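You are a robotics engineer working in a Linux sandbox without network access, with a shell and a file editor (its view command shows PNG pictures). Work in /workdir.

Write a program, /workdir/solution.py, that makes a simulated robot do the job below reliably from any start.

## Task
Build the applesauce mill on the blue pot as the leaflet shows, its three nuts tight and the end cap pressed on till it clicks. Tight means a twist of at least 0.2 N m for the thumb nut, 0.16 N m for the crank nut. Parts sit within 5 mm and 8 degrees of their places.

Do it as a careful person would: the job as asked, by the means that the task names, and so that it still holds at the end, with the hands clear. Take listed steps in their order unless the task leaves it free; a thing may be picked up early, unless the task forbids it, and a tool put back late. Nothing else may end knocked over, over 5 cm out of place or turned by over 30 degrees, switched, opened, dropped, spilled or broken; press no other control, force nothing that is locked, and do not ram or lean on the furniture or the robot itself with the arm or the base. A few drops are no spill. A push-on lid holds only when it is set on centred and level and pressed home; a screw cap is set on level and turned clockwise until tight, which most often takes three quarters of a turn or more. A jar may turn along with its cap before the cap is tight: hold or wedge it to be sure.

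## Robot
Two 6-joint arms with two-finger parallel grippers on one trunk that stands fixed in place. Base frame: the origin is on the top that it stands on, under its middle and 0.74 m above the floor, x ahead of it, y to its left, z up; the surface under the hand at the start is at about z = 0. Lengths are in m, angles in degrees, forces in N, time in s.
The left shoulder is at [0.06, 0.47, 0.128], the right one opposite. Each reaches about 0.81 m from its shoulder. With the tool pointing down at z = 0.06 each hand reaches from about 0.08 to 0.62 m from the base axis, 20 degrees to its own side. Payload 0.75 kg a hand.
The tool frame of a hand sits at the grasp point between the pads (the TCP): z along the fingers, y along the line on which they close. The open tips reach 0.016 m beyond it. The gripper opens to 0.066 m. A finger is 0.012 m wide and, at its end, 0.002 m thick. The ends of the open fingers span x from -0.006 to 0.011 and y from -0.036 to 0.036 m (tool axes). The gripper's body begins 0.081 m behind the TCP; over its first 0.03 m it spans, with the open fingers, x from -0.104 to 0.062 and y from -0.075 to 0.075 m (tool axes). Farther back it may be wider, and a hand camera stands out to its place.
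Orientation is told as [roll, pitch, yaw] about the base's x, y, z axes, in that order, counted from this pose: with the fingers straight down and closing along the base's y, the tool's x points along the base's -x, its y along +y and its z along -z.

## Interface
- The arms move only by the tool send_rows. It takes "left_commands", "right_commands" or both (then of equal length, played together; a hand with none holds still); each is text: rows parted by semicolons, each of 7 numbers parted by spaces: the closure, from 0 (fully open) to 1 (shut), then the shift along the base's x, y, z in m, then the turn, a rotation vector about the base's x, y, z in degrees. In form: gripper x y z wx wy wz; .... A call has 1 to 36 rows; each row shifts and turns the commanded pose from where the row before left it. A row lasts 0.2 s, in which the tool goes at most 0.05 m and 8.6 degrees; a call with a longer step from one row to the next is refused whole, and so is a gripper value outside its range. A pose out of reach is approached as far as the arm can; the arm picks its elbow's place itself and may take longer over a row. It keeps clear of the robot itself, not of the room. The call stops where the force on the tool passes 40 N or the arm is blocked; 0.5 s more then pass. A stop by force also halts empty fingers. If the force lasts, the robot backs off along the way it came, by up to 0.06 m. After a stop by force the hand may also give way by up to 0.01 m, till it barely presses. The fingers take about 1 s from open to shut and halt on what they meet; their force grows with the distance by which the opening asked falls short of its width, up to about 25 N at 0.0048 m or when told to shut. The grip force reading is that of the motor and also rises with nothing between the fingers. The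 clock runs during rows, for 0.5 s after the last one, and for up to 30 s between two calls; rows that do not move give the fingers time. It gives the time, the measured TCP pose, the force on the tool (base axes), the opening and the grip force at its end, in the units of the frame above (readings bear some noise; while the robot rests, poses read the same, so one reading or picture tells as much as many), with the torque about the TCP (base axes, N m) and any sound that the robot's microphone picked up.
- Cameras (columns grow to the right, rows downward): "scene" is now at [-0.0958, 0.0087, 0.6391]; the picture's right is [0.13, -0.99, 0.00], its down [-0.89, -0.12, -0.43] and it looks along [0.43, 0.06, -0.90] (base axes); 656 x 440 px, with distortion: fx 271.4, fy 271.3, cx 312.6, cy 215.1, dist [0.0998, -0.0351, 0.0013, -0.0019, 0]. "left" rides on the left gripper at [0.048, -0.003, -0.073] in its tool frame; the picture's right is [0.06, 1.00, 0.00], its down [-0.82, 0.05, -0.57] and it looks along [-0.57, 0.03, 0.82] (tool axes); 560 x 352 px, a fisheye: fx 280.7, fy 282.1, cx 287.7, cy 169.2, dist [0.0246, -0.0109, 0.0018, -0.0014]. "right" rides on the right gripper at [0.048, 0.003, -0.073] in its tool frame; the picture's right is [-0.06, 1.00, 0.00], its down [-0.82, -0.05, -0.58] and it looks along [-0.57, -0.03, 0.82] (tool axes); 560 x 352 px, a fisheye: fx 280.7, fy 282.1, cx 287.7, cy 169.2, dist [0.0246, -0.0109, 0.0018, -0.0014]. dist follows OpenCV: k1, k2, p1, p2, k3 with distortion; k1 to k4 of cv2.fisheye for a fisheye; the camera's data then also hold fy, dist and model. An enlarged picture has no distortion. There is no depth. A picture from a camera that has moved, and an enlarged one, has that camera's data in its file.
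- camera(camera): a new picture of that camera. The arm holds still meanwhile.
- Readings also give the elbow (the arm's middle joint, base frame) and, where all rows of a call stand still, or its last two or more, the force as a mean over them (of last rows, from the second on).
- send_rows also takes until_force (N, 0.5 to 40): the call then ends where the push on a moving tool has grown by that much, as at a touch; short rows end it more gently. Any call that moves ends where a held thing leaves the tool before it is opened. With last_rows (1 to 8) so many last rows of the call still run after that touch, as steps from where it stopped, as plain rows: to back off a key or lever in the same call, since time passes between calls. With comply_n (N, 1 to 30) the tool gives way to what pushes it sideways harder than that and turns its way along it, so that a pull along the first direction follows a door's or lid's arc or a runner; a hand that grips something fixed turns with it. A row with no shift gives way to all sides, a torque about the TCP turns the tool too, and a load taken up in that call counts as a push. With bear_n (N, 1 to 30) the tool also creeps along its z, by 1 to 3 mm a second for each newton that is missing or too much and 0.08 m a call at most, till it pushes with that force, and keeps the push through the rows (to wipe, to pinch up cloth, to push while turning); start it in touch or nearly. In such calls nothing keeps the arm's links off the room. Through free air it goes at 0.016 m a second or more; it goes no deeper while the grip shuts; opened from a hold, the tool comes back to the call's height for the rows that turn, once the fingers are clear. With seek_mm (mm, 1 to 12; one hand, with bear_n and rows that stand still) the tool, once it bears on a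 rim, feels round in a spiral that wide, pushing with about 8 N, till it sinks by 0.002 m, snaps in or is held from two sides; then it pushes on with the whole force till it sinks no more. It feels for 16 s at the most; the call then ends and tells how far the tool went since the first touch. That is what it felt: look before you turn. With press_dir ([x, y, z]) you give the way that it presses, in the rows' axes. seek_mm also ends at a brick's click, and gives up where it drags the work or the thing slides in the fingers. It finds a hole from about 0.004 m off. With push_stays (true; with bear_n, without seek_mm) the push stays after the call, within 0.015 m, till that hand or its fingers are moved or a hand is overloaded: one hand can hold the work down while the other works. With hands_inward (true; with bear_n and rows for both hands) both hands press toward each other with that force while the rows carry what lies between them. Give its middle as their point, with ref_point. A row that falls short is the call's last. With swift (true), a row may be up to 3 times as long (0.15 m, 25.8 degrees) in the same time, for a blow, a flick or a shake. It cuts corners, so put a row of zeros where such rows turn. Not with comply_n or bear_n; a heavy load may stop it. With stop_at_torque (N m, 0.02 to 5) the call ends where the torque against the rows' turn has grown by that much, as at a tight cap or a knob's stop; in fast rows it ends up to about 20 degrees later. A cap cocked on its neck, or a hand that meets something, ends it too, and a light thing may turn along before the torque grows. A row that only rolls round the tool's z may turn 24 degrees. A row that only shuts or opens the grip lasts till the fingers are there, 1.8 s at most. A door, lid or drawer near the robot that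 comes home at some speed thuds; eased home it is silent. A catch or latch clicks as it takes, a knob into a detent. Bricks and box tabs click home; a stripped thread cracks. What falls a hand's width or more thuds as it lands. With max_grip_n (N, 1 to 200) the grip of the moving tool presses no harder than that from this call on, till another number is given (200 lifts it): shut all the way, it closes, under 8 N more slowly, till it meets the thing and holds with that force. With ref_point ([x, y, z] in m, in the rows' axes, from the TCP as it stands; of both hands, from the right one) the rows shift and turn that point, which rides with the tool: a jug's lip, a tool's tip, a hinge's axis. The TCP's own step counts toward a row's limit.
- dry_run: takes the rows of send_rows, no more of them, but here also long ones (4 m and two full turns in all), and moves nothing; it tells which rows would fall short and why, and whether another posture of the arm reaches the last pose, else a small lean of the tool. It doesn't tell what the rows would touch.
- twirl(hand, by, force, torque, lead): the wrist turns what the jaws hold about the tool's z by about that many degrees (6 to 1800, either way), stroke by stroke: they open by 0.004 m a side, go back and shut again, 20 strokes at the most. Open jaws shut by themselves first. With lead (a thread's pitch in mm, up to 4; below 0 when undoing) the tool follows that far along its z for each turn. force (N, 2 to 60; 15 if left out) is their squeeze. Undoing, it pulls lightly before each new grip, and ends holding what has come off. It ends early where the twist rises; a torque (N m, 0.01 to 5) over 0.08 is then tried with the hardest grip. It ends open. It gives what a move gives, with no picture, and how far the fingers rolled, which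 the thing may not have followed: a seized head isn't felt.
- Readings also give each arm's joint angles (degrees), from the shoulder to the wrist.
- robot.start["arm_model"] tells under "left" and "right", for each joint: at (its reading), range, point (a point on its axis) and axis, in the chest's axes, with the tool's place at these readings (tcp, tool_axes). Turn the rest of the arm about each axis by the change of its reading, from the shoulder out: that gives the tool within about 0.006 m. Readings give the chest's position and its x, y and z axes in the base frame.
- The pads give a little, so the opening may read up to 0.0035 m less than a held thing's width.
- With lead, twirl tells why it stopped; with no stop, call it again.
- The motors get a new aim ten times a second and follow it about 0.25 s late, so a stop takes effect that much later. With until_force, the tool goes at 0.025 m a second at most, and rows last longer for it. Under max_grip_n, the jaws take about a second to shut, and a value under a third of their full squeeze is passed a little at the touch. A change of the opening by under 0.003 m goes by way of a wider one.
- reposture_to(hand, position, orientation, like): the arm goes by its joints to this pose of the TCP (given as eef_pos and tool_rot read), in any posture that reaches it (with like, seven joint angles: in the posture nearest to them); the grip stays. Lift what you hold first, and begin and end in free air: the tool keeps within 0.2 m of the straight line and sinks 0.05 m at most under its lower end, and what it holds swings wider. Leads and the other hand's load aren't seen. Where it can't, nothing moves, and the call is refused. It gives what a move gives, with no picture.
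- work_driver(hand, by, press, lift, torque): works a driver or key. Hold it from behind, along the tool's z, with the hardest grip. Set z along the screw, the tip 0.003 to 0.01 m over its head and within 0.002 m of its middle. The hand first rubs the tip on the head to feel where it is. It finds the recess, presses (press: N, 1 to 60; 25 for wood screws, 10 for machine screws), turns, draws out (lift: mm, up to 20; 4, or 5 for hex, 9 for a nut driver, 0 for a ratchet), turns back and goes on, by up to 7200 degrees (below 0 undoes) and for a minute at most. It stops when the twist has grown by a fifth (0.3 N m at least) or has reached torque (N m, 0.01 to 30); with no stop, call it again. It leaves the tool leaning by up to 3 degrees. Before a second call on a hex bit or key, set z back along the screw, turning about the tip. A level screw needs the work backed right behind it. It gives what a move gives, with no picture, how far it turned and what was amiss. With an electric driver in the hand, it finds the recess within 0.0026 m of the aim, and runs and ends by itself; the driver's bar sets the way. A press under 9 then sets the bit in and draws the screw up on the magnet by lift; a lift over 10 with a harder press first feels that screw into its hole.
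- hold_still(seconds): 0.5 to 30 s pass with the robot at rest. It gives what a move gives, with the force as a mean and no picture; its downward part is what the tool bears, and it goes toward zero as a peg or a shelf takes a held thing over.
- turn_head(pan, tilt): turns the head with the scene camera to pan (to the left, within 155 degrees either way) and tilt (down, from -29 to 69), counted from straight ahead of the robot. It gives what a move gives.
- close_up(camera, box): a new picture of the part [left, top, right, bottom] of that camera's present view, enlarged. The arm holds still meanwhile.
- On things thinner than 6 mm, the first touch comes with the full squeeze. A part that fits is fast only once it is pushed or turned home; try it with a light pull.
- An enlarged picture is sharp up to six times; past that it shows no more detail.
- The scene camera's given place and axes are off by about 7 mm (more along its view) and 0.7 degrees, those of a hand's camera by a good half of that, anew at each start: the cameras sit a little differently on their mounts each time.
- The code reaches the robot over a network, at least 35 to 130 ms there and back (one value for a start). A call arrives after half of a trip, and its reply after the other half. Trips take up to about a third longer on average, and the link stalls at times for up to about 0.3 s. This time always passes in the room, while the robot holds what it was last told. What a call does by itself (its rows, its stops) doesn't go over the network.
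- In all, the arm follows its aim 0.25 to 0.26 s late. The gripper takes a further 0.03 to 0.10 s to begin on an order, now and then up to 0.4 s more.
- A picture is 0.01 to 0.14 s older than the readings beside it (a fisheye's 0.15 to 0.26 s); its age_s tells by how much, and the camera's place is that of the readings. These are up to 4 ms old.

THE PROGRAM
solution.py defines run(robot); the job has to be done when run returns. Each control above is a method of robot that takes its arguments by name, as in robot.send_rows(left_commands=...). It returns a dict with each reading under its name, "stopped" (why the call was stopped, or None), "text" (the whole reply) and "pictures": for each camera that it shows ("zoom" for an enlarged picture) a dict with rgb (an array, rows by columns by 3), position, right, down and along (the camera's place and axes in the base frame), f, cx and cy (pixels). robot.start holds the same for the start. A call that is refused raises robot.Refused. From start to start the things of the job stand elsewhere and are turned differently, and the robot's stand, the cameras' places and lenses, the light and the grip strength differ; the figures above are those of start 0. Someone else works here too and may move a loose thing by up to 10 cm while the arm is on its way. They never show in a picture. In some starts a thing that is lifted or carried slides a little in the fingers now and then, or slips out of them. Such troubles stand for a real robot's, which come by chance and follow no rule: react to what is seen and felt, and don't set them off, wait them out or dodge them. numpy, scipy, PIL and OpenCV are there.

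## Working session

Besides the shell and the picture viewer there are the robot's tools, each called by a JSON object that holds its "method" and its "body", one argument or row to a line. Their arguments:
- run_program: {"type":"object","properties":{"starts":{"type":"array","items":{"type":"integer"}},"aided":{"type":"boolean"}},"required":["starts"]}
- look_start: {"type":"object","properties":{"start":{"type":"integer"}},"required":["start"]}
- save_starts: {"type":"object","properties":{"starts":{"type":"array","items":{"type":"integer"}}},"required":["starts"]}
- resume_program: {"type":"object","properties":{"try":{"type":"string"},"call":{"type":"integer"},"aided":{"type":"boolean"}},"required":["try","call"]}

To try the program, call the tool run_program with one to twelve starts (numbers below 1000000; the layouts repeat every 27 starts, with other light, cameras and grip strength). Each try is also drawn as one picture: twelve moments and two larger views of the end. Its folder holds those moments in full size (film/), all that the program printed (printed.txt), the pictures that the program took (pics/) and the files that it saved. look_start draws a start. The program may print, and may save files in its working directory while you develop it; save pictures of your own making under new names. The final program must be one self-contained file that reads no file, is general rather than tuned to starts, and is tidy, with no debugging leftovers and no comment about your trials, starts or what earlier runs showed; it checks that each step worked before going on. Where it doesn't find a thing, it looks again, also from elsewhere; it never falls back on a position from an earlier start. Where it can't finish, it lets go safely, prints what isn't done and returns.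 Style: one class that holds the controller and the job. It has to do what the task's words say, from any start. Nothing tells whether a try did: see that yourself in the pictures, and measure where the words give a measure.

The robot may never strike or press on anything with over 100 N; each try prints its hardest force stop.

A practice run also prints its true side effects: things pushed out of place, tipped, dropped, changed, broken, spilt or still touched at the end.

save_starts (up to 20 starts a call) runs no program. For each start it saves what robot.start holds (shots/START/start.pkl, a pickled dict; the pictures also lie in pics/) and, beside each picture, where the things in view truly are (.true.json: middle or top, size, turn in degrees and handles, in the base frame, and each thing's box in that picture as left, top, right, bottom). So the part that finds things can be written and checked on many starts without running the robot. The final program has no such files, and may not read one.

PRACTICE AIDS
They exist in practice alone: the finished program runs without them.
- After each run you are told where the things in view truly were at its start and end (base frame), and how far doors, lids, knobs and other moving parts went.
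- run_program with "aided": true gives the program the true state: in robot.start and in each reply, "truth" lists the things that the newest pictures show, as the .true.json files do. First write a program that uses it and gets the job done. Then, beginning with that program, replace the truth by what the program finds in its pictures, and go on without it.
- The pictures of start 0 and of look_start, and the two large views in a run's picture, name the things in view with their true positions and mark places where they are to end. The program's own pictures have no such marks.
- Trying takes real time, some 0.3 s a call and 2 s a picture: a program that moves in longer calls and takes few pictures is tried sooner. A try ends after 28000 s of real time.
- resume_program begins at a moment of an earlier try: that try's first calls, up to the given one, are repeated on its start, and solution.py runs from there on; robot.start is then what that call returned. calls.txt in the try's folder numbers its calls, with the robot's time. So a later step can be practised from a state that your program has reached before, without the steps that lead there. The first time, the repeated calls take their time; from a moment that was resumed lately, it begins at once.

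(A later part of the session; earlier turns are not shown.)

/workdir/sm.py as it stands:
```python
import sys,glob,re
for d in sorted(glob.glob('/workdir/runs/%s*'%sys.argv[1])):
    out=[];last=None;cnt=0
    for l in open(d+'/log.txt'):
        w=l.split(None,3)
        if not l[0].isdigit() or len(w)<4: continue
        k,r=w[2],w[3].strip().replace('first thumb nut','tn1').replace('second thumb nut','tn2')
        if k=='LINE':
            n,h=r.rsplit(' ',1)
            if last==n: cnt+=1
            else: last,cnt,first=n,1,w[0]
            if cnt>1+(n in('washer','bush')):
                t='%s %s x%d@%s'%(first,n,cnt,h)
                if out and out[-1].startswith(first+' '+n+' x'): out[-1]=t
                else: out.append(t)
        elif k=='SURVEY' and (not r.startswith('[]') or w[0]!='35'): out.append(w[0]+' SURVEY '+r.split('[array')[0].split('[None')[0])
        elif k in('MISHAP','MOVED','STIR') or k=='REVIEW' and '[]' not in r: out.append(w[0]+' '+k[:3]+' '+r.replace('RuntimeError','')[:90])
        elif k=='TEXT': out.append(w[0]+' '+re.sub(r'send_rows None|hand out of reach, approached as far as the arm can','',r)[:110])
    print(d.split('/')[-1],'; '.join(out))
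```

{"method": "run_program", "body": {
  "starts": [197,211,190,192,193,196,198,201,202,204,205,206],
  "aided": true
}}

```text
start 197: the program ran to its end; ended at 380 s after 294 calls; force stops 2, the hardest at 40 N; side effects: none; picture: runs/033_start197/film.png
truly, at the start (base frame, m): enamel pot middle [0.269, 0.067, 0.04], turned -96.0 degrees; pot collar middle [0.261, -0.166, 0.009], turned -90.0 degrees; mill bowl middle [0.389, 0.366, 0.051], turned -93.0 degrees; sieve disc middle [0.232, 0.269, 0.011], turned -89.0 degrees; spindle middle [0.435, -0.313, 0.06], turned -78.0 degrees; sweep paddle middle [0.223, -0.35, 0.02], turned 1.0 degrees; spring middle [0.36, -0.286, 0.012], turned -104.0 degrees; thrust washer middle [0.186, 0.402, 0.004], turned -138.0 degrees; bridge bar middle [0.446, -0.158, 0.005], turned -87.0 degrees; bearing bush middle [0.139, 0.325, 0.009], turned -178.0 degrees; crank middle [0.435, 0.029, 0.025], turned 77.0 degrees; wooden grip middle [0.639, -0.285, 0.016], turned -24.0 degrees; thumb nut middle [0.265, 0.449, 0.007], turned -100.0 degrees; thumb nut middle [0.271, 0.352, 0.007], turned -71.0 degrees; crank nut middle [0.516, -0.196, 0.008], turned -97.0 degrees; end cap middle [0.379, -0.21, 0.008], turned -15.0 degrees
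truly, at the end (base frame, m): enamel pot middle [0.269, 0.067, 0.04], turned -96.0 degrees; pot collar middle [0.269, 0.068, 0.083], turned -110.0 degrees; mill bowl middle [0.27, 0.067, 0.125], turned -152.0 degrees; sieve disc middle [0.27, 0.067, 0.089], turned -119.0 degrees; spindle middle [0.415, -0.32, 0.025], turned -72.0 degrees; sweep paddle middle [0.223, -0.35, 0.02], turned 1.0 degrees; spring middle [0.36, -0.286, 0.012], turned -104.0 degrees; thrust washer middle [0.186, 0.402, 0.004], turned -138.0 degrees; bridge bar middle [0.446, -0.158, 0.005], turned -87.0 degrees; bearing bush middle [0.139, 0.325, 0.009], turned -178.0 degrees; crank middle [0.129, -0.094, 0.025], turned -121.0 degrees; wooden grip middle [0.639, -0.285, 0.016], turned -24.0 degrees; thumb nut middle [0.265, 0.449, 0.007], turned -100.0 degrees; thumb nut middle [0.271, 0.352, 0.007], turned -71.0 degrees; crank nut middle [0.516, -0.196, 0.008], turned -97.0 degrees; end cap middle [0.379, -0.21, 0.008], turned -15.0 degrees
Not done: fit the spindle; fit the paddle; fit the spring; fit the washer; fit the bar; fit the first thumb nut; tighten the first thumb nut; fit the second thumb nut; tighten the second thumb nut; line the bar up with the pot's handles; fit the bush; fit the crank; fit the crank nut; tighten the crank nut; line the crank up with the bar; fit the grip; fit the cap; press the cap on; leave the crank in line with the bar.

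start 211: the program ran to its end; ended at 1537 s after 1191 calls; force stops 0; side effects: none; picture: runs/033_start211/film.png
truly, at the start (base frame, m): enamel pot middle [0.338, 0.159, 0.04], turned -96.0 degrees; pot collar middle [0.313, -0.082, 0.009], turned -95.0 degrees; mill bowl middle [0.421, 0.418, 0.051], turned -94.0 degrees; sieve disc middle [0.264, 0.392, 0.011], turned 89.0 degrees; spindle middle [0.488, -0.323, 0.06], turned -98.0 degrees; sweep paddle middle [0.345, -0.282, 0.02], turned -115.0 degrees; spring middle [0.497, -0.175, 0.012], turned 22.0 degrees; thrust washer middle [0.192, 0.51, 0.004], turned 32.0 degrees; bridge bar middle [0.442, -0.11, 0.005], turned -89.0 degrees; bearing bush middle [0.283, 0.52, 0.009], turned -163.0 degrees; crank middle [0.487, 0.23, 0.025], turned -49.0 degrees; wooden grip middle [0.217, -0.22, 0.016], turned -134.0 degrees; thumb nut middle [0.035, 0.327, 0.007], turned -96.0 degrees; thumb nut middle [0.193, 0.296, 0.007], turned 146.0 degrees; crank nut middle [0.567, -0.258, 0.008], turned 55.0 degrees; end cap middle [0.451, 0.042, 0.008], turned -92.0 degrees
truly, at the end (base frame, m): enamel pot middle [0.338, 0.159, 0.04], turned -96.0 degrees; pot collar middle [0.34, 0.159, 0.083], turned -37.0 degrees; mill bowl middle [0.341, 0.158, 0.125], turned -99.0 degrees; sieve disc middle [0.34, 0.156, 0.089], turned 99.0 degrees; spindle middle [0.34, 0.159, 0.139], turned 172.0 degrees; sweep paddle middle [0.34, 0.157, 0.102], turned 82.0 degrees; spring middle [0.34, 0.158, 0.134], turned -126.0 degrees; thrust washer middle [0.34, 0.159, 0.149], turned 104.0 degrees; bridge bar middle [0.34, 0.159, 0.158], turned -99.0 degrees; bearing bush middle [0.34, 0.159, 0.163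], turned 69.0 degrees; crank middle [0.344, 0.192, 0.195], turned 82.0 degrees; wooden grip middle [0.348, 0.221, 0.194], turned -95.0 degrees; thumb nut middle [0.355, 0.247, 0.17], turned -1.0 degrees; thumb nut middle [0.326, 0.07, 0.17], turned -159.0 degrees; crank nut middle [0.34, 0.161, 0.19], turned 161.0 degrees; end cap middle [0.348, 0.223, 0.218], turned -142.0 degrees
The mill is built.

start 190: the program ran to its end; ended at 1557 s after 1080 calls; force stops 0; side effects: none; picture: runs/033_start190/film.png
truly, at the start (base frame, m): enamel pot middle [0.291, 0.126, 0.04], turned -89.0 degrees; pot collar middle [0.272, -0.102, 0.009], turned -94.0 degrees; mill bowl middle [0.381, 0.364, 0.051], turned -90.0 degrees; sieve disc middle [0.227, 0.315, 0.011], turned -79.0 degrees; spindle middle [0.417, -0.282, 0.06], turned -100.0 degrees; sweep paddle middle [0.232, -0.271, 0.02], turned 121.0 degrees; spring middle [0.354, -0.226, 0.012], turned 2.0 degrees; thrust washer middle [0.101, 0.342, 0.004], turned -151.0 degrees; bridge bar middle [0.558, -0.174, 0.005], turned 0.0 degrees; bearing bush middle [0.191, 0.402, 0.009], turned 162.0 degrees; crank middle [0.465, -0.109, 0.025], turned 0.0 degrees; wooden grip middle [0.047, -0.192, 0.016], turned 3.0 degrees; thumb nut middle [0.09, 0.147, 0.007], turned -8.0 degrees; thumb nut middle [0.414, 0.162, 0.007], turned 143.0 degrees; crank nut middle [0.434, -0.373, 0.008], turned -68.0 degrees; end cap middle [0.108, -0.077, 0.008], turned -160.0 degrees
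truly, at the end (base frame, m): enamel pot middle [0.291, 0.126, 0.04], turned -89.0 degrees; pot collar middle [0.293, 0.125, 0.083], turned -38.0 degrees; mill bowl middle [0.294, 0.126, 0.125], turned -94.0 degrees; sieve disc middle [0.294, 0.124, 0.089], turned -57.0 degrees; spindle middle [0.294, 0.126, 0.139], turned -6.0 degrees; sweep paddle middle [0.294, 0.125, 0.102], turned -95.0 degrees; spring middle [0.295, 0.125, 0.134], turned 107.0 degrees; thrust washer middle [0.294, 0.126, 0.149], turned -59.0 degrees; bridge bar middle [0.294, 0.126, 0.158], turned 86.0 degrees; bearing bush middle [0.294, 0.127, 0.163], turned 120.0 degrees; crank middle [0.296, 0.159, 0.195], turned 86.0 degrees; wooden grip middle [0.298, 0.189, 0.194], turned 25.0 degrees; thumb nut middle [0.301, 0.216, 0.17], turned 79.0 degrees; thumb nut middle [0.288, 0.036, 0.17], turned -88.0 degrees; crank nut middle [0.294, 0.128, 0.19], turned 59.0 degrees; end cap middle [0.298, 0.191, 0.218], turned -124.0 degrees
The mill is built.

start 192: the program ran to its end; ended at 1548 s after 1074 calls; force stops 0; side effects: none; picture: runs/033_start192/film.png
truly, at the start (base frame, m): enamel pot middle [0.273, 0.091, 0.04], turned -4.0 degrees; pot collar middle [0.225, -0.13, 0.009], turned -105.0 degrees; mill bowl middle [0.393, 0.345, 0.051], turned -90.0 degrees; sieve disc middle [0.236, 0.275, 0.011], turned -84.0 degrees; spindle middle [0.425, -0.322, 0.06], turned -77.0 degrees; sweep paddle middle [0.116, -0.337, 0.02], turned 101.0 degrees; spring middle [0.423, -0.427, 0.012], turned -89.0 degrees; thrust washer middle [0.169, 0.375, 0.004], turned 0.0 degrees; bridge bar middle [0.377, -0.13, 0.005], turned -95.0 degrees; bearing bush middle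 [0.099, 0.137, 0.009], turned 104.0 degrees; crank middle [0.458, -0.115, 0.025], turned -87.0 degrees; wooden grip middle [0.212, -0.274, 0.016], turned 78.0 degrees; thumb nut middle [0.263, 0.421, 0.007], turned 151.0 degrees; thumb nut middle [0.232, 0.364, 0.007], turned 172.0 degrees; crank nut middle [0.496, -0.223, 0.008], turned -119.0 degrees; end cap middle [0.417, -0.386, 0.008], turned -46.0 degrees
truly, at the end (base frame, m): enamel pot middle [0.273, 0.09, 0.04], turned -4.0 degrees; pot collar middle [0.274, 0.089, 0.083], turned -156.0 degrees; mill bowl middle [0.275, 0.088, 0.125], turned 179.0 degrees; sieve disc middle [0.277, 0.088, 0.089], turned -144.0 degrees; spindle middle [0.274, 0.088, 0.139], turned 178.0 degrees; sweep paddle middle [0.276, 0.088, 0.102], turned -2.0 degrees; spring middle [0.275, 0.088, 0.134], turned -127.0 degrees; thrust washer middle [0.274, 0.088, 0.149], turned -147.0 degrees; bridge bar middle [0.274, 0.088, 0.158], turned 0.0 degrees; bearing bush middle [0.273, 0.088, 0.163], turned 148.0 degrees; crank middle [0.24, 0.088, 0.195], turned 179.0 degrees; wooden grip middle [0.21, 0.089, 0.193], turned 124.0 degrees; thumb nut middle [0.365, 0.087, 0.17], turned 65.0 degrees; thumb nut middle [0.185, 0.089, 0.17], turned 64.0 degrees; crank nut middle [0.271, 0.088, 0.19], turned 174.0 degrees; end cap middle [0.209, 0.089, 0.217], turned 14.0 degrees
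The mill is built.

start 193: the program ran to its end; ended at 305 s after 241 calls; force stops 6, the hardest at 56 N; side effects: none; picture: runs/033_start193/film.png
truly, at the start (base frame, m): enamel pot middle [0.294, 0.085, 0.04], turned -90.0 degrees; pot collar middle [0.275, -0.144, 0.009], turned -85.0 degrees; mill bowl middle [0.393, 0.345, 0.051], turned -90.0 degrees; sieve disc middle [0.229, 0.301, 0.011], turned 153.0 degrees; spindle middle [0.382, -0.337, 0.06], turned -66.0 degrees; sweep paddle middle [0.27, -0.323, 0.02], turned -8.0 degrees; spring middle [0.514, -0.321, 0.012], turned 120.0 degrees; thrust washer middle [0.25, 0.451, 0.004], turned -41.0 degrees; bridge bar middle [0.413, -0.168, 0.005], turned -90.0 degrees; bearing bush middle [0.026, 0.285, 0.009], turned 13.0 degrees; crank middle [0.421, -0.003, 0.025], turned 105.0 degrees; wooden grip middle [0.03, -0.128, 0.016], turned 145.0 degrees; thumb nut middle [0.122, 0.02, 0.007], turned 129.0 degrees; thumb nut middle [0.415, 0.198, 0.007], turned 109.0 degrees; crank nut middle [0.534, -0.196, 0.008], turned -43.0 degrees; end cap middle [0.127, -0.161, 0.008], turned -127.0 degrees
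truly, at the end (base frame, m): enamel pot middle [0.294, 0.085, 0.04], turned -90.0 degrees; pot collar middle [0.294, 0.086, 0.083], turned -112.0 degrees; mill bowl middle [0.294, 0.087, 0.125], turned -150.0 degrees; sieve disc middle [0.212, 0.305, 0.011], turned 150.0 degrees; spindle middle [0.382, -0.337, 0.06], turned -66.0 degrees; sweep paddle middle [0.27, -0.323, 0.02], turned -8.0 degrees; spring middle [0.514, -0.321, 0.012], turned 120.0 degrees; thrust washer middle [0.25, 0.451, 0.004], turned -41.0 degrees; bridge bar middle [0.413, -0.168, 0.005], turned -90.0 degrees; bearing bush middle [0.026, 0.285, 0.009], turned 13.0 degrees; crank middle [0.421, -0.003, 0.025], turned 105.0 degrees; wooden grip middle [0.03, -0.128, 0.016], turned 145.0 degrees; thumb nut middle [0.122, 0.02, 0.007], turned 129.0 degrees; thumb nut middle [0.415, 0.198, 0.007], turned 109.0 degrees; crank nut middle [0.534, -0.196, 0.008], turned -43.0 degrees; end cap middle [0.127, -0.161, 0.008], turned -127.0 degrees
Not done: fit the sieve; fit the spindle; fit the paddle; fit the spring; fit the washer; fit the bar; fit the first thumb nut; tighten the first thumb nut; fit the second thumb nut; tighten the second thumb nut; line the bar up with the pot's handles; fit the bush; fit the crank; fit the crank nut; tighten the crank nut; line the crank up with the bar; fit the grip; fit the cap; press the cap on; leave the crank in line with the bar.

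start 196: the program ran to its end; ended at 1599 s after 1101 calls; force stops 0; side effects: none; picture: runs/033_start196/film.png
truly, at the start (base frame, m): enamel pot middle [0.305, 0.091, 0.04], turned -86.0 degrees; pot collar middle [0.235, -0.164, 0.009], turned -106.0 degrees; mill bowl middle [0.394, 0.354, 0.051], turned -89.0 degrees; sieve disc middle [0.06, 0.208, 0.011], turned -23.0 degrees; spindle middle [0.456, -0.316, 0.06], turned -85.0 degrees; sweep paddle middle [0.16, -0.341, 0.02], turned -8.0 degrees; spring middle [0.577, -0.264, 0.012], turned -167.0 degrees; thrust washer middle [0.183, 0.175, 0.004], turned 44.0 degrees; bridge bar middle [0.43, -0.145, 0.005], turned -86.0 degrees; bearing bush middle [0.23, 0.489, 0.009], turned -155.0 degrees; crank middle [0.352, -0.345, 0.025], turned -113.0 degrees; wooden grip middle [0.412, -0.403, 0.016], turned 173.0 degrees; thumb nut middle [0.186, 0.35, 0.007], turned 5.0 degrees; thumb nut middle [0.238, 0.364, 0.007], turned -100.0 degrees; crank nut middle [0.437, 0.041, 0.008], turned 51.0 degrees; end cap middle [0.606, -0.321, 0.008], turned -173.0 degrees
truly, at the end (base frame, m): enamel pot middle [0.306, 0.091, 0.04], turned -86.0 degrees; pot collar middle [0.307, 0.091, 0.083], turned -44.0 degrees; mill bowl middle [0.309, 0.09, 0.125], turned -88.0 degrees; sieve disc middle [0.308, 0.088, 0.089], turned 71.0 degrees; spindle middle [0.308, 0.09, 0.139], turned 175.0 degrees; sweep paddle middle [0.308, 0.089, 0.102], turned -99.0 degrees; spring middle [0.308, 0.089, 0.134], turned -69.0 degrees; thrust washer middle [0.309, 0.09, 0.149], turned 47.0 degrees; bridge bar middle [0.308, 0.09, 0.158], turned 92.0 degrees; bearing bush middle [0.308, 0.09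, 0.163], turned -152.0 degrees; crank middle [0.308, 0.122, 0.196], turned 92.0 degrees; wooden grip middle [0.307, 0.151, 0.195], turned -165.0 degrees; thumb nut middle [0.306, 0.18, 0.17], turned 5.0 degrees; thumb nut middle [0.311, 0.0, 0.17], turned -100.0 degrees; crank nut middle [0.309, 0.091, 0.19], turned -173.0 degrees; end cap middle [0.307, 0.153, 0.219], turned 160.0 degrees
The mill is built.

start 198: the program ran to its end; ended at 1425 s after 1019 calls; force stops 0; side effects: none; picture: runs/033_start198/film.png
truly, at the start (base frame, m): enamel pot middle [0.283, 0.05, 0.04], turned 178.0 degrees; pot collar middle [0.247, -0.144, 0.009], turned 3.0 degrees; mill bowl middle [0.488, 0.428, 0.051], turned 100.0 degrees; sieve disc middle [0.397, 0.207, 0.011], turned 11.0 degrees; spindle middle [0.406, -0.309, 0.06], turned -90.0 degrees; sweep paddle middle [0.251, -0.314, 0.02], turned 14.0 degrees; spring middle [0.444, -0.016, 0.012], turned -40.0 degrees; thrust washer middle [0.304, 0.206, 0.004], turned -100.0 degrees; bridge bar middle [0.432, -0.149, 0.005], turned -91.0 degrees; bearing bush middle [0.19, 0.234, 0.009], turned 158.0 degrees; crank middle [0.537, -0.311, 0.025], turned -152.0 degrees; wooden grip middle [0.381, -0.133, 0.016], turned 167.0 degrees; thumb nut middle [0.333, 0.459, 0.007], turned 37.0 degrees; thumb nut middle [0.335, 0.394, 0.007], turned -101.0 degrees; crank nut middle [0.446, 0.034, 0.008], turned -7.0 degrees; end cap middle [0.494, 0.038, 0.008], turned 161.0 degrees
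truly, at the end (base frame, m): enamel pot middle [0.283, 0.05, 0.04], turned 178.0 degrees; pot collar middle [0.284, 0.048, 0.083], turned 11.0 degrees; mill bowl middle [0.285, 0.048, 0.125], turned 0.0 degrees; sieve disc middle [0.287, 0.048, 0.089], turned -34.0 degrees; spindle middle [0.284, 0.047, 0.139], turned 88.0 degrees; sweep paddle middle [0.286, 0.048, 0.102], turned 179.0 degrees; spring middle [0.285, 0.047, 0.134], turned 93.0 degrees; thrust washer middle [0.284, 0.047, 0.149], turned -73.0 degrees; bridge bar middle [0.284, 0.048, 0.158], turned -180.0 degrees; bearing bush middle [0.284, 0.047, 0.163], turned 122.0 degrees; crank middle [0.251, 0.047, 0.195], turned 179.0 degrees; wooden grip middle [0.221, 0.047, 0.194], turned -126.0 degrees; thumb nut middle [0.375, 0.048, 0.17], turned -93.0 degrees; thumb nut middle [0.195, 0.048, 0.17], turned 123.0 degrees; crank nut middle [0.282, 0.047, 0.19], turned 77.0 degrees; end cap middle [0.219, 0.048, 0.217], turned 41.0 degrees
The mill is built.

start 201: the program ran to its end; ended at 1888 s after 1411 calls; force stops 0; side effects: none; picture: runs/033_start201/film.png
truly, at the start (base frame, m): enamel pot middle [0.274, 0.068, 0.04], turned -87.0 degrees; pot collar middle [0.267, -0.151, 0.009], turned -93.0 degrees; mill bowl middle [0.385, 0.31, 0.051], turned -90.0 degrees; sieve disc middle [0.051, 0.179, 0.011], turned 171.0 degrees; spindle middle [0.413, -0.354, 0.06], turned -88.0 degrees; sweep paddle middle [0.259, -0.333, 0.02], turned -81.0 degrees; spring middle [0.352, -0.299, 0.012], turned 101.0 degrees; thrust washer middle [0.385, 0.456, 0.004], turned -117.0 degrees; bridge bar middle [0.442, -0.191, 0.005], turned -101.0 degrees; bearing bush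 middle [0.151, 0.088, 0.009], turned 7.0 degrees; crank middle [0.553, -0.354, 0.025], turned 156.0 degrees; wooden grip middle [0.173, -0.293, 0.016], turned 63.0 degrees; thumb nut middle [0.094, 0.339, 0.007], turned 141.0 degrees; thumb nut middle [0.153, 0.325, 0.007], turned -150.0 degrees; crank nut middle [0.408, 0.109, 0.008], turned 74.0 degrees; end cap middle [0.119, 0.007, 0.008], turned 143.0 degrees
truly, at the end (base frame, m): enamel pot middle [0.274, 0.066, 0.04], turned -86.0 degrees; pot collar middle [0.276, 0.067, 0.083], turned -122.0 degrees; mill bowl middle [0.278, 0.067, 0.125], turned -85.0 degrees; sieve disc middle [0.278, 0.065, 0.089], turned -95.0 degrees; spindle middle [0.278, 0.067, 0.139], turned 94.0 degrees; sweep paddle middle [0.278, 0.066, 0.102], turned 92.0 degrees; spring middle [0.277, 0.066, 0.134], turned 1.0 degrees; thrust washer middle [0.278, 0.067, 0.149], turned -65.0 degrees; bridge bar middle [0.278, 0.066, 0.158], turned 95.0 degrees; bearing bush middle [0.277, 0.067, 0.163], turned 84.0 degrees; crank middle [0.275, 0.1, 0.196], turned 93.0 degrees; wooden grip middle [0.273, 0.13, 0.195], turned 95.0 degrees; thumb nut middle [0.27, 0.157, 0.17], turned 104.0 degrees; thumb nut middle [0.286, -0.023, 0.17], turned -117.0 degrees; crank nut middle [0.277, 0.068, 0.19], turned 89.0 degrees; end cap middle [0.273, 0.131, 0.219], turned 116.0 degrees
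The mill is built.

start 202: the program ran to its end; ended at 1652 s after 1088 calls; force stops 0; side effects: none; picture: runs/033_start202/film.png
truly, at the start (base frame, m): enamel pot middle [0.257, 0.079, 0.04], turned -90.0 degrees; pot collar middle [0.266, -0.145, 0.009], turned -90.0 degrees; mill bowl middle [0.377, 0.357, 0.051], turned -89.0 degrees; sieve disc middle [0.13, 0.311, 0.011], turned -54.0 degrees; spindle middle [0.393, -0.315, 0.06], turned -82.0 degrees; sweep paddle middle [0.258, -0.33, 0.02], turned -66.0 degrees; spring middle [0.439, -0.417, 0.012], turned -63.0 degrees; thrust washer middle [0.263, 0.244, 0.004], turned -171.0 degrees; bridge bar middle [0.39, -0.162, 0.005], turned -93.0 degrees; bearing bush middle [0.099, 0.019, 0.009], turned 93.0 degrees; crank middle [0.418, 0.039, 0.025], turned 78.0 degrees; wooden grip middle [0.447, -0.184, 0.016], turned 34.0 degrees; thumb nut middle [0.237, 0.472, 0.007], turned -77.0 degrees; thumb nut middle [0.239, 0.364, 0.007], turned 134.0 degrees; crank nut middle [0.538, -0.217, 0.008], turned 96.0 degrees; end cap middle [0.467, -0.329, 0.008], turned -108.0 degrees
truly, at the end (base frame, m): enamel pot middle [0.257, 0.079, 0.04], turned -90.0 degrees; pot collar middle [0.258, 0.078, 0.083], turned -47.0 degrees; mill bowl middle [0.26, 0.078, 0.125], turned -93.0 degrees; sieve disc middle [0.26, 0.077, 0.089], turned 7.0 degrees; spindle middle [0.26, 0.078, 0.139], turned -93.0 degrees; sweep paddle middle [0.26, 0.077, 0.102], turned 83.0 degrees; spring middle [0.259, 0.078, 0.134], turned 62.0 degrees; thrust washer middle [0.26, 0.078, 0.149], turned -70.0 degrees; bridge bar middle [0.26, 0.077, 0.158], turned -93.0 degrees; bearing bush middle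 [0.26, 0.078, 0.163], turned 100.0 degrees; crank middle [0.262, 0.11, 0.196], turned 87.0 degrees; wooden grip middle [0.264, 0.139, 0.195], turned 117.0 degrees; thumb nut middle [0.255, -0.012, 0.17], turned 169.0 degrees; thumb nut middle [0.264, 0.168, 0.17], turned 152.0 degrees; crank nut middle [0.26, 0.079, 0.19], turned -29.0 degrees; end cap middle [0.264, 0.141, 0.219], turned 24.0 degrees
The mill is built.

start 204: the program ran to its end; ended at 1518 s after 1019 calls; force stops 0; side effects: none; picture: runs/033_start204/film.png
truly, at the start (base frame, m): enamel pot middle [0.385, 0.141, 0.04], turned 159.0 degrees; pot collar middle [0.316, -0.095, 0.009], turned -90.0 degrees; mill bowl middle [0.44, 0.388, 0.051], turned -91.0 degrees; sieve disc middle [0.154, 0.324, 0.011], turned -86.0 degrees; spindle middle [0.533, -0.159, 0.06], turned -120.0 degrees; sweep paddle middle [0.232, -0.26, 0.02], turned -127.0 degrees; spring middle [0.368, -0.293, 0.012], turned -67.0 degrees; thrust washer middle [0.267, 0.384, 0.004], turned 109.0 degrees; bridge bar middle [0.446, -0.11, 0.005], turned -90.0 degrees; bearing bush middle [0.204, 0.424, 0.009], turned -41.0 degrees; crank middle [0.168, 0.149, 0.025], turned 3.0 degrees; wooden grip middle [0.497, -0.056, 0.016], turned 101.0 degrees; thumb nut middle [0.22, 0.528, 0.007], turned 111.0 degrees; thumb nut middle [0.274, 0.309, 0.007], turned 85.0 degrees; crank nut middle [0.448, -0.262, 0.008], turned -109.0 degrees; end cap middle [0.407, -0.326, 0.008], turned -97.0 degrees
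truly, at the end (base frame, m): enamel pot middle [0.386, 0.141, 0.04], turned 158.0 degrees; pot collar middle [0.387, 0.141, 0.083], turned -8.0 degrees; mill bowl middle [0.388, 0.142, 0.125], turned 159.0 degrees; sieve disc middle [0.39, 0.142, 0.089], turned -135.0 degrees; spindle middle [0.389, 0.143, 0.139], turned -24.0 degrees; sweep paddle middle [0.389, 0.143, 0.102], turned -24.0 degrees; spring middle [0.389, 0.142, 0.134], turned 88.0 degrees; thrust washer middle [0.388, 0.143, 0.149], turned 139.0 degrees; bridge bar middle [0.389, 0.143, 0.158], turned 159.0 degrees; bearing bush middle [0.388, 0.144, 0.163], turned -78.0 degrees; crank middle [0.358, 0.157, 0.196], turned 157.0 degrees; wooden grip middle [0.33, 0.169, 0.194], turned 138.0 degrees; thumb nut middle [0.304, 0.175, 0.17], turned -95.0 degrees; thumb nut middle [0.472, 0.11, 0.17], turned -13.0 degrees; crank nut middle [0.387, 0.145, 0.19], turned 103.0 degrees; end cap middle [0.33, 0.17, 0.218], turned -94.0 degrees
The mill is built.

start 205: the program ran to its end; ended at 1554 s after 1119 calls; force stops 0; side effects: none; picture: runs/033_start205/film.png
truly, at the start (base frame, m): enamel pot middle [0.252, 0.06, 0.04], turned -12.0 degrees; pot collar middle [0.266, -0.145, 0.009], turned -90.0 degrees; mill bowl middle [0.379, 0.332, 0.051], turned -91.0 degrees; sieve disc middle [0.085, 0.269, 0.011], turned 99.0 degrees; spindle middle [0.475, -0.281, 0.06], turned -74.0 degrees; sweep paddle middle [0.261, -0.331, 0.02], turned -174.0 degrees; spring middle [0.403, -0.428, 0.012], turned 148.0 degrees; thrust washer middle [0.463, 0.48, 0.004], turned -105.0 degrees; bridge bar middle [0.391, -0.205, 0.005], turned -89.0 degrees; bearing bush middle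 [0.261, 0.22, 0.009], turned 22.0 degrees; crank middle [0.441, -0.102, 0.025], turned -95.0 degrees; wooden grip middle [0.543, -0.225, 0.016], turned 65.0 degrees; thumb nut middle [0.16, 0.371, 0.007], turned -168.0 degrees; thumb nut middle [0.228, 0.448, 0.007], turned 14.0 degrees; crank nut middle [0.147, -0.279, 0.008], turned -42.0 degrees; end cap middle [0.459, -0.379, 0.008], turned 106.0 degrees
truly, at the end (base frame, m): enamel pot middle [0.252, 0.06, 0.04], turned -12.0 degrees; pot collar middle [0.254, 0.059, 0.083], turned -88.0 degrees; mill bowl middle [0.256, 0.059, 0.125], turned 167.0 degrees; sieve disc middle [0.258, 0.058, 0.089], turned 95.0 degrees; spindle middle [0.255, 0.058, 0.139], turned 70.0 degrees; sweep paddle middle [0.257, 0.058, 0.102], turned -19.0 degrees; thrust washer middle [0.255, 0.058, 0.149], turned -136.0 degrees; bridge bar middle [0.255, 0.059, 0.158], turned 168.0 degrees; bearing bush middle [0.255, 0.058, 0.163], turned 22.0 degrees; crank middle [0.223, 0.065, 0.195], turned 167.0 degrees; wooden grip middle [0.193, 0.072, 0.194], turned 68.0 degrees; thumb nut middle [0.168, 0.078, 0.17], turned 27.0 degrees; thumb nut middle [0.344, 0.039, 0.17], turned -83.0 degrees; crank nut middle [0.253, 0.059, 0.19], turned 167.0 degrees; end cap middle [0.192, 0.072, 0.218], turned -146.0 degrees; shipping label middle [0.283, 0.635, 0.075], turned -90.0 degrees
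The mill is built.

start 206: the program ran to its end; ended at 1908 s after 1273 calls; force stops 0; side effects: none; picture: runs/033_start206/film.png
truly, at the start (base frame, m): enamel pot middle [0.321, 0.068, 0.04], turned -94.0 degrees; pot collar middle [0.299, -0.145, 0.009], turned -89.0 degrees; mill bowl middle [0.452, 0.434, 0.051], turned 104.0 degrees; sieve disc middle [0.137, 0.152, 0.011], turned 56.0 degrees; spindle middle [0.457, -0.336, 0.06], turned -93.0 degrees; sweep paddle middle [0.076, -0.228, 0.02], turned 92.0 degrees; spring middle [0.529, -0.36, 0.012], turned 141.0 degrees; thrust washer middle [0.413, 0.251, 0.004], turned 76.0 degrees; bridge bar middle [0.516, -0.248, 0.005], turned -4.0 degrees; bearing bush middle [0.364, 0.269, 0.009], turned 93.0 degrees; crank middle [0.463, 0.108, 0.025], turned -3.0 degrees; wooden grip middle [0.493, -0.109, 0.016], turned 66.0 degrees; thumb nut middle [0.283, 0.331, 0.007], turned 15.0 degrees; thumb nut middle [0.474, 0.236, 0.007], turned 109.0 degrees; crank nut middle [0.596, -0.332, 0.008], turned -167.0 degrees; end cap middle [0.102, -0.056, 0.008], turned 77.0 degrees
truly, at the end (base frame, m): enamel pot middle [0.322, 0.068, 0.04], turned -93.0 degrees; pot collar middle [0.323, 0.067, 0.083], turned -124.0 degrees; mill bowl middle [0.325, 0.066, 0.125], turned 88.0 degrees; sieve disc middle [0.325, 0.064, 0.089], turned 125.0 degrees; spindle middle [0.324, 0.066, 0.139], turned -101.0 degrees; sweep paddle middle [0.325, 0.064, 0.102], turned 76.0 degrees; spring middle [0.325, 0.065, 0.134], turned 176.0 degrees; thrust washer middle [0.325, 0.066, 0.149], turned -58.0 degrees; bridge bar middle [0.325, 0.066, 0.158], turned -92.0 degrees; bearing bush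 middle [0.324, 0.066, 0.163], turned -13.0 degrees; crank middle [0.326, 0.099, 0.196], turned 86.0 degrees; wooden grip middle [0.328, 0.129, 0.194], turned 72.0 degrees; thumb nut middle [0.328, 0.156, 0.17], turned 44.0 degrees; thumb nut middle [0.321, -0.024, 0.17], turned 67.0 degrees; crank nut middle [0.324, 0.068, 0.19], turned 134.0 degrees; end cap middle [0.328, 0.13, 0.218], turned 75.0 degrees
The mill is built.
```

```bash
cd /workdir && python3 sm.py 033 | cut -c1-220 | head -150
```

```text
033_start190 45 SURVEY [] ; 1044 cap x2@4.3; 1074  ['heard: snap']
033_start192 36 SURVEY [] ; 700 STI False; 681 bush x3@9.1; 1050 cap x2@6.3; 1067  ['heard: snap']
033_start193 79 bowl x2@4.3; 110 send_rows stopped in row 2 (left hand): the force on the tool passed its limit at 47 N (the readings are from ; 110 MIS ('the left arm was stopped: stopped in row 2 (left hand): the force
033_start196 217 paddle x2@71.8; 407  ["left : row 4 (row 4: the arm would meet the robot's body; short by 0.003 m and 0.0 degrees)"]; 942 MOV grip [0.412, -0.403, 0.016] [0.351, -0.325, 0.016] 0; 943 MIS ('the grip is n
033_start197 167 MIS ('the spindle is not in the fingers'); 190 send_rows stopped in row 4 (right hand): the force on the tool passed its limit at 40 N (the readings are from; 190 MIS ('the right arm was stopped: stopped
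033_start198 489 MIS ('the tn2 is not where it was'); 1013  ['heard: snap']
033_start201 824 STI False; 804 bush x3@4.4; 838 STI False; 804 bush x4@4.3; 849 STI False; 804 bush x5@4.6; 861 STI False; 804 bush x6@4.6; 874 STI False; 804 bush x7@4.7; 887 STI False; 804 bush x8@4.9; 898 STI True; 8
033_start202 243 paddle x2@73.0; 1069  ['heard: snap']
033_start204 679 STI True; 1012  ['heard: snap']
033_start205 36 SURVEY [] ; 714 MOV bush [0.261, 0.22, 0.009] [0.345, 0.204, 0.009] 0; 715 MIS ('the bush is not where it was'); 1100  ['heard: snap']
033_start206 695 STI True; 675 bush x3@4.1; 711 STI True; 675 bush x4@5.2; 725 STI False; 675 bush x5@5.6; 736 STI False; 675 bush x6@5.6; 746 STI True; 675 bush x7@5.7; 758 STI True; 675 bush x8@5.9; 770 STI True; 675 b
033_start211 154 MIS ('the spindle is not where it was'); 190 spindle x2@24.6; 1185  ['heard: snap']
```

```bash
cd /workdir; wc -l src/*
```

```text
  280 src/00_head.py
  119 src/10_filter.py
  300 src/20_vision.py
   84 src/30_motion.py
  178 src/40_plan.py
  228 src/50_search.py
  589 src/60_job.py
 1778 total
```

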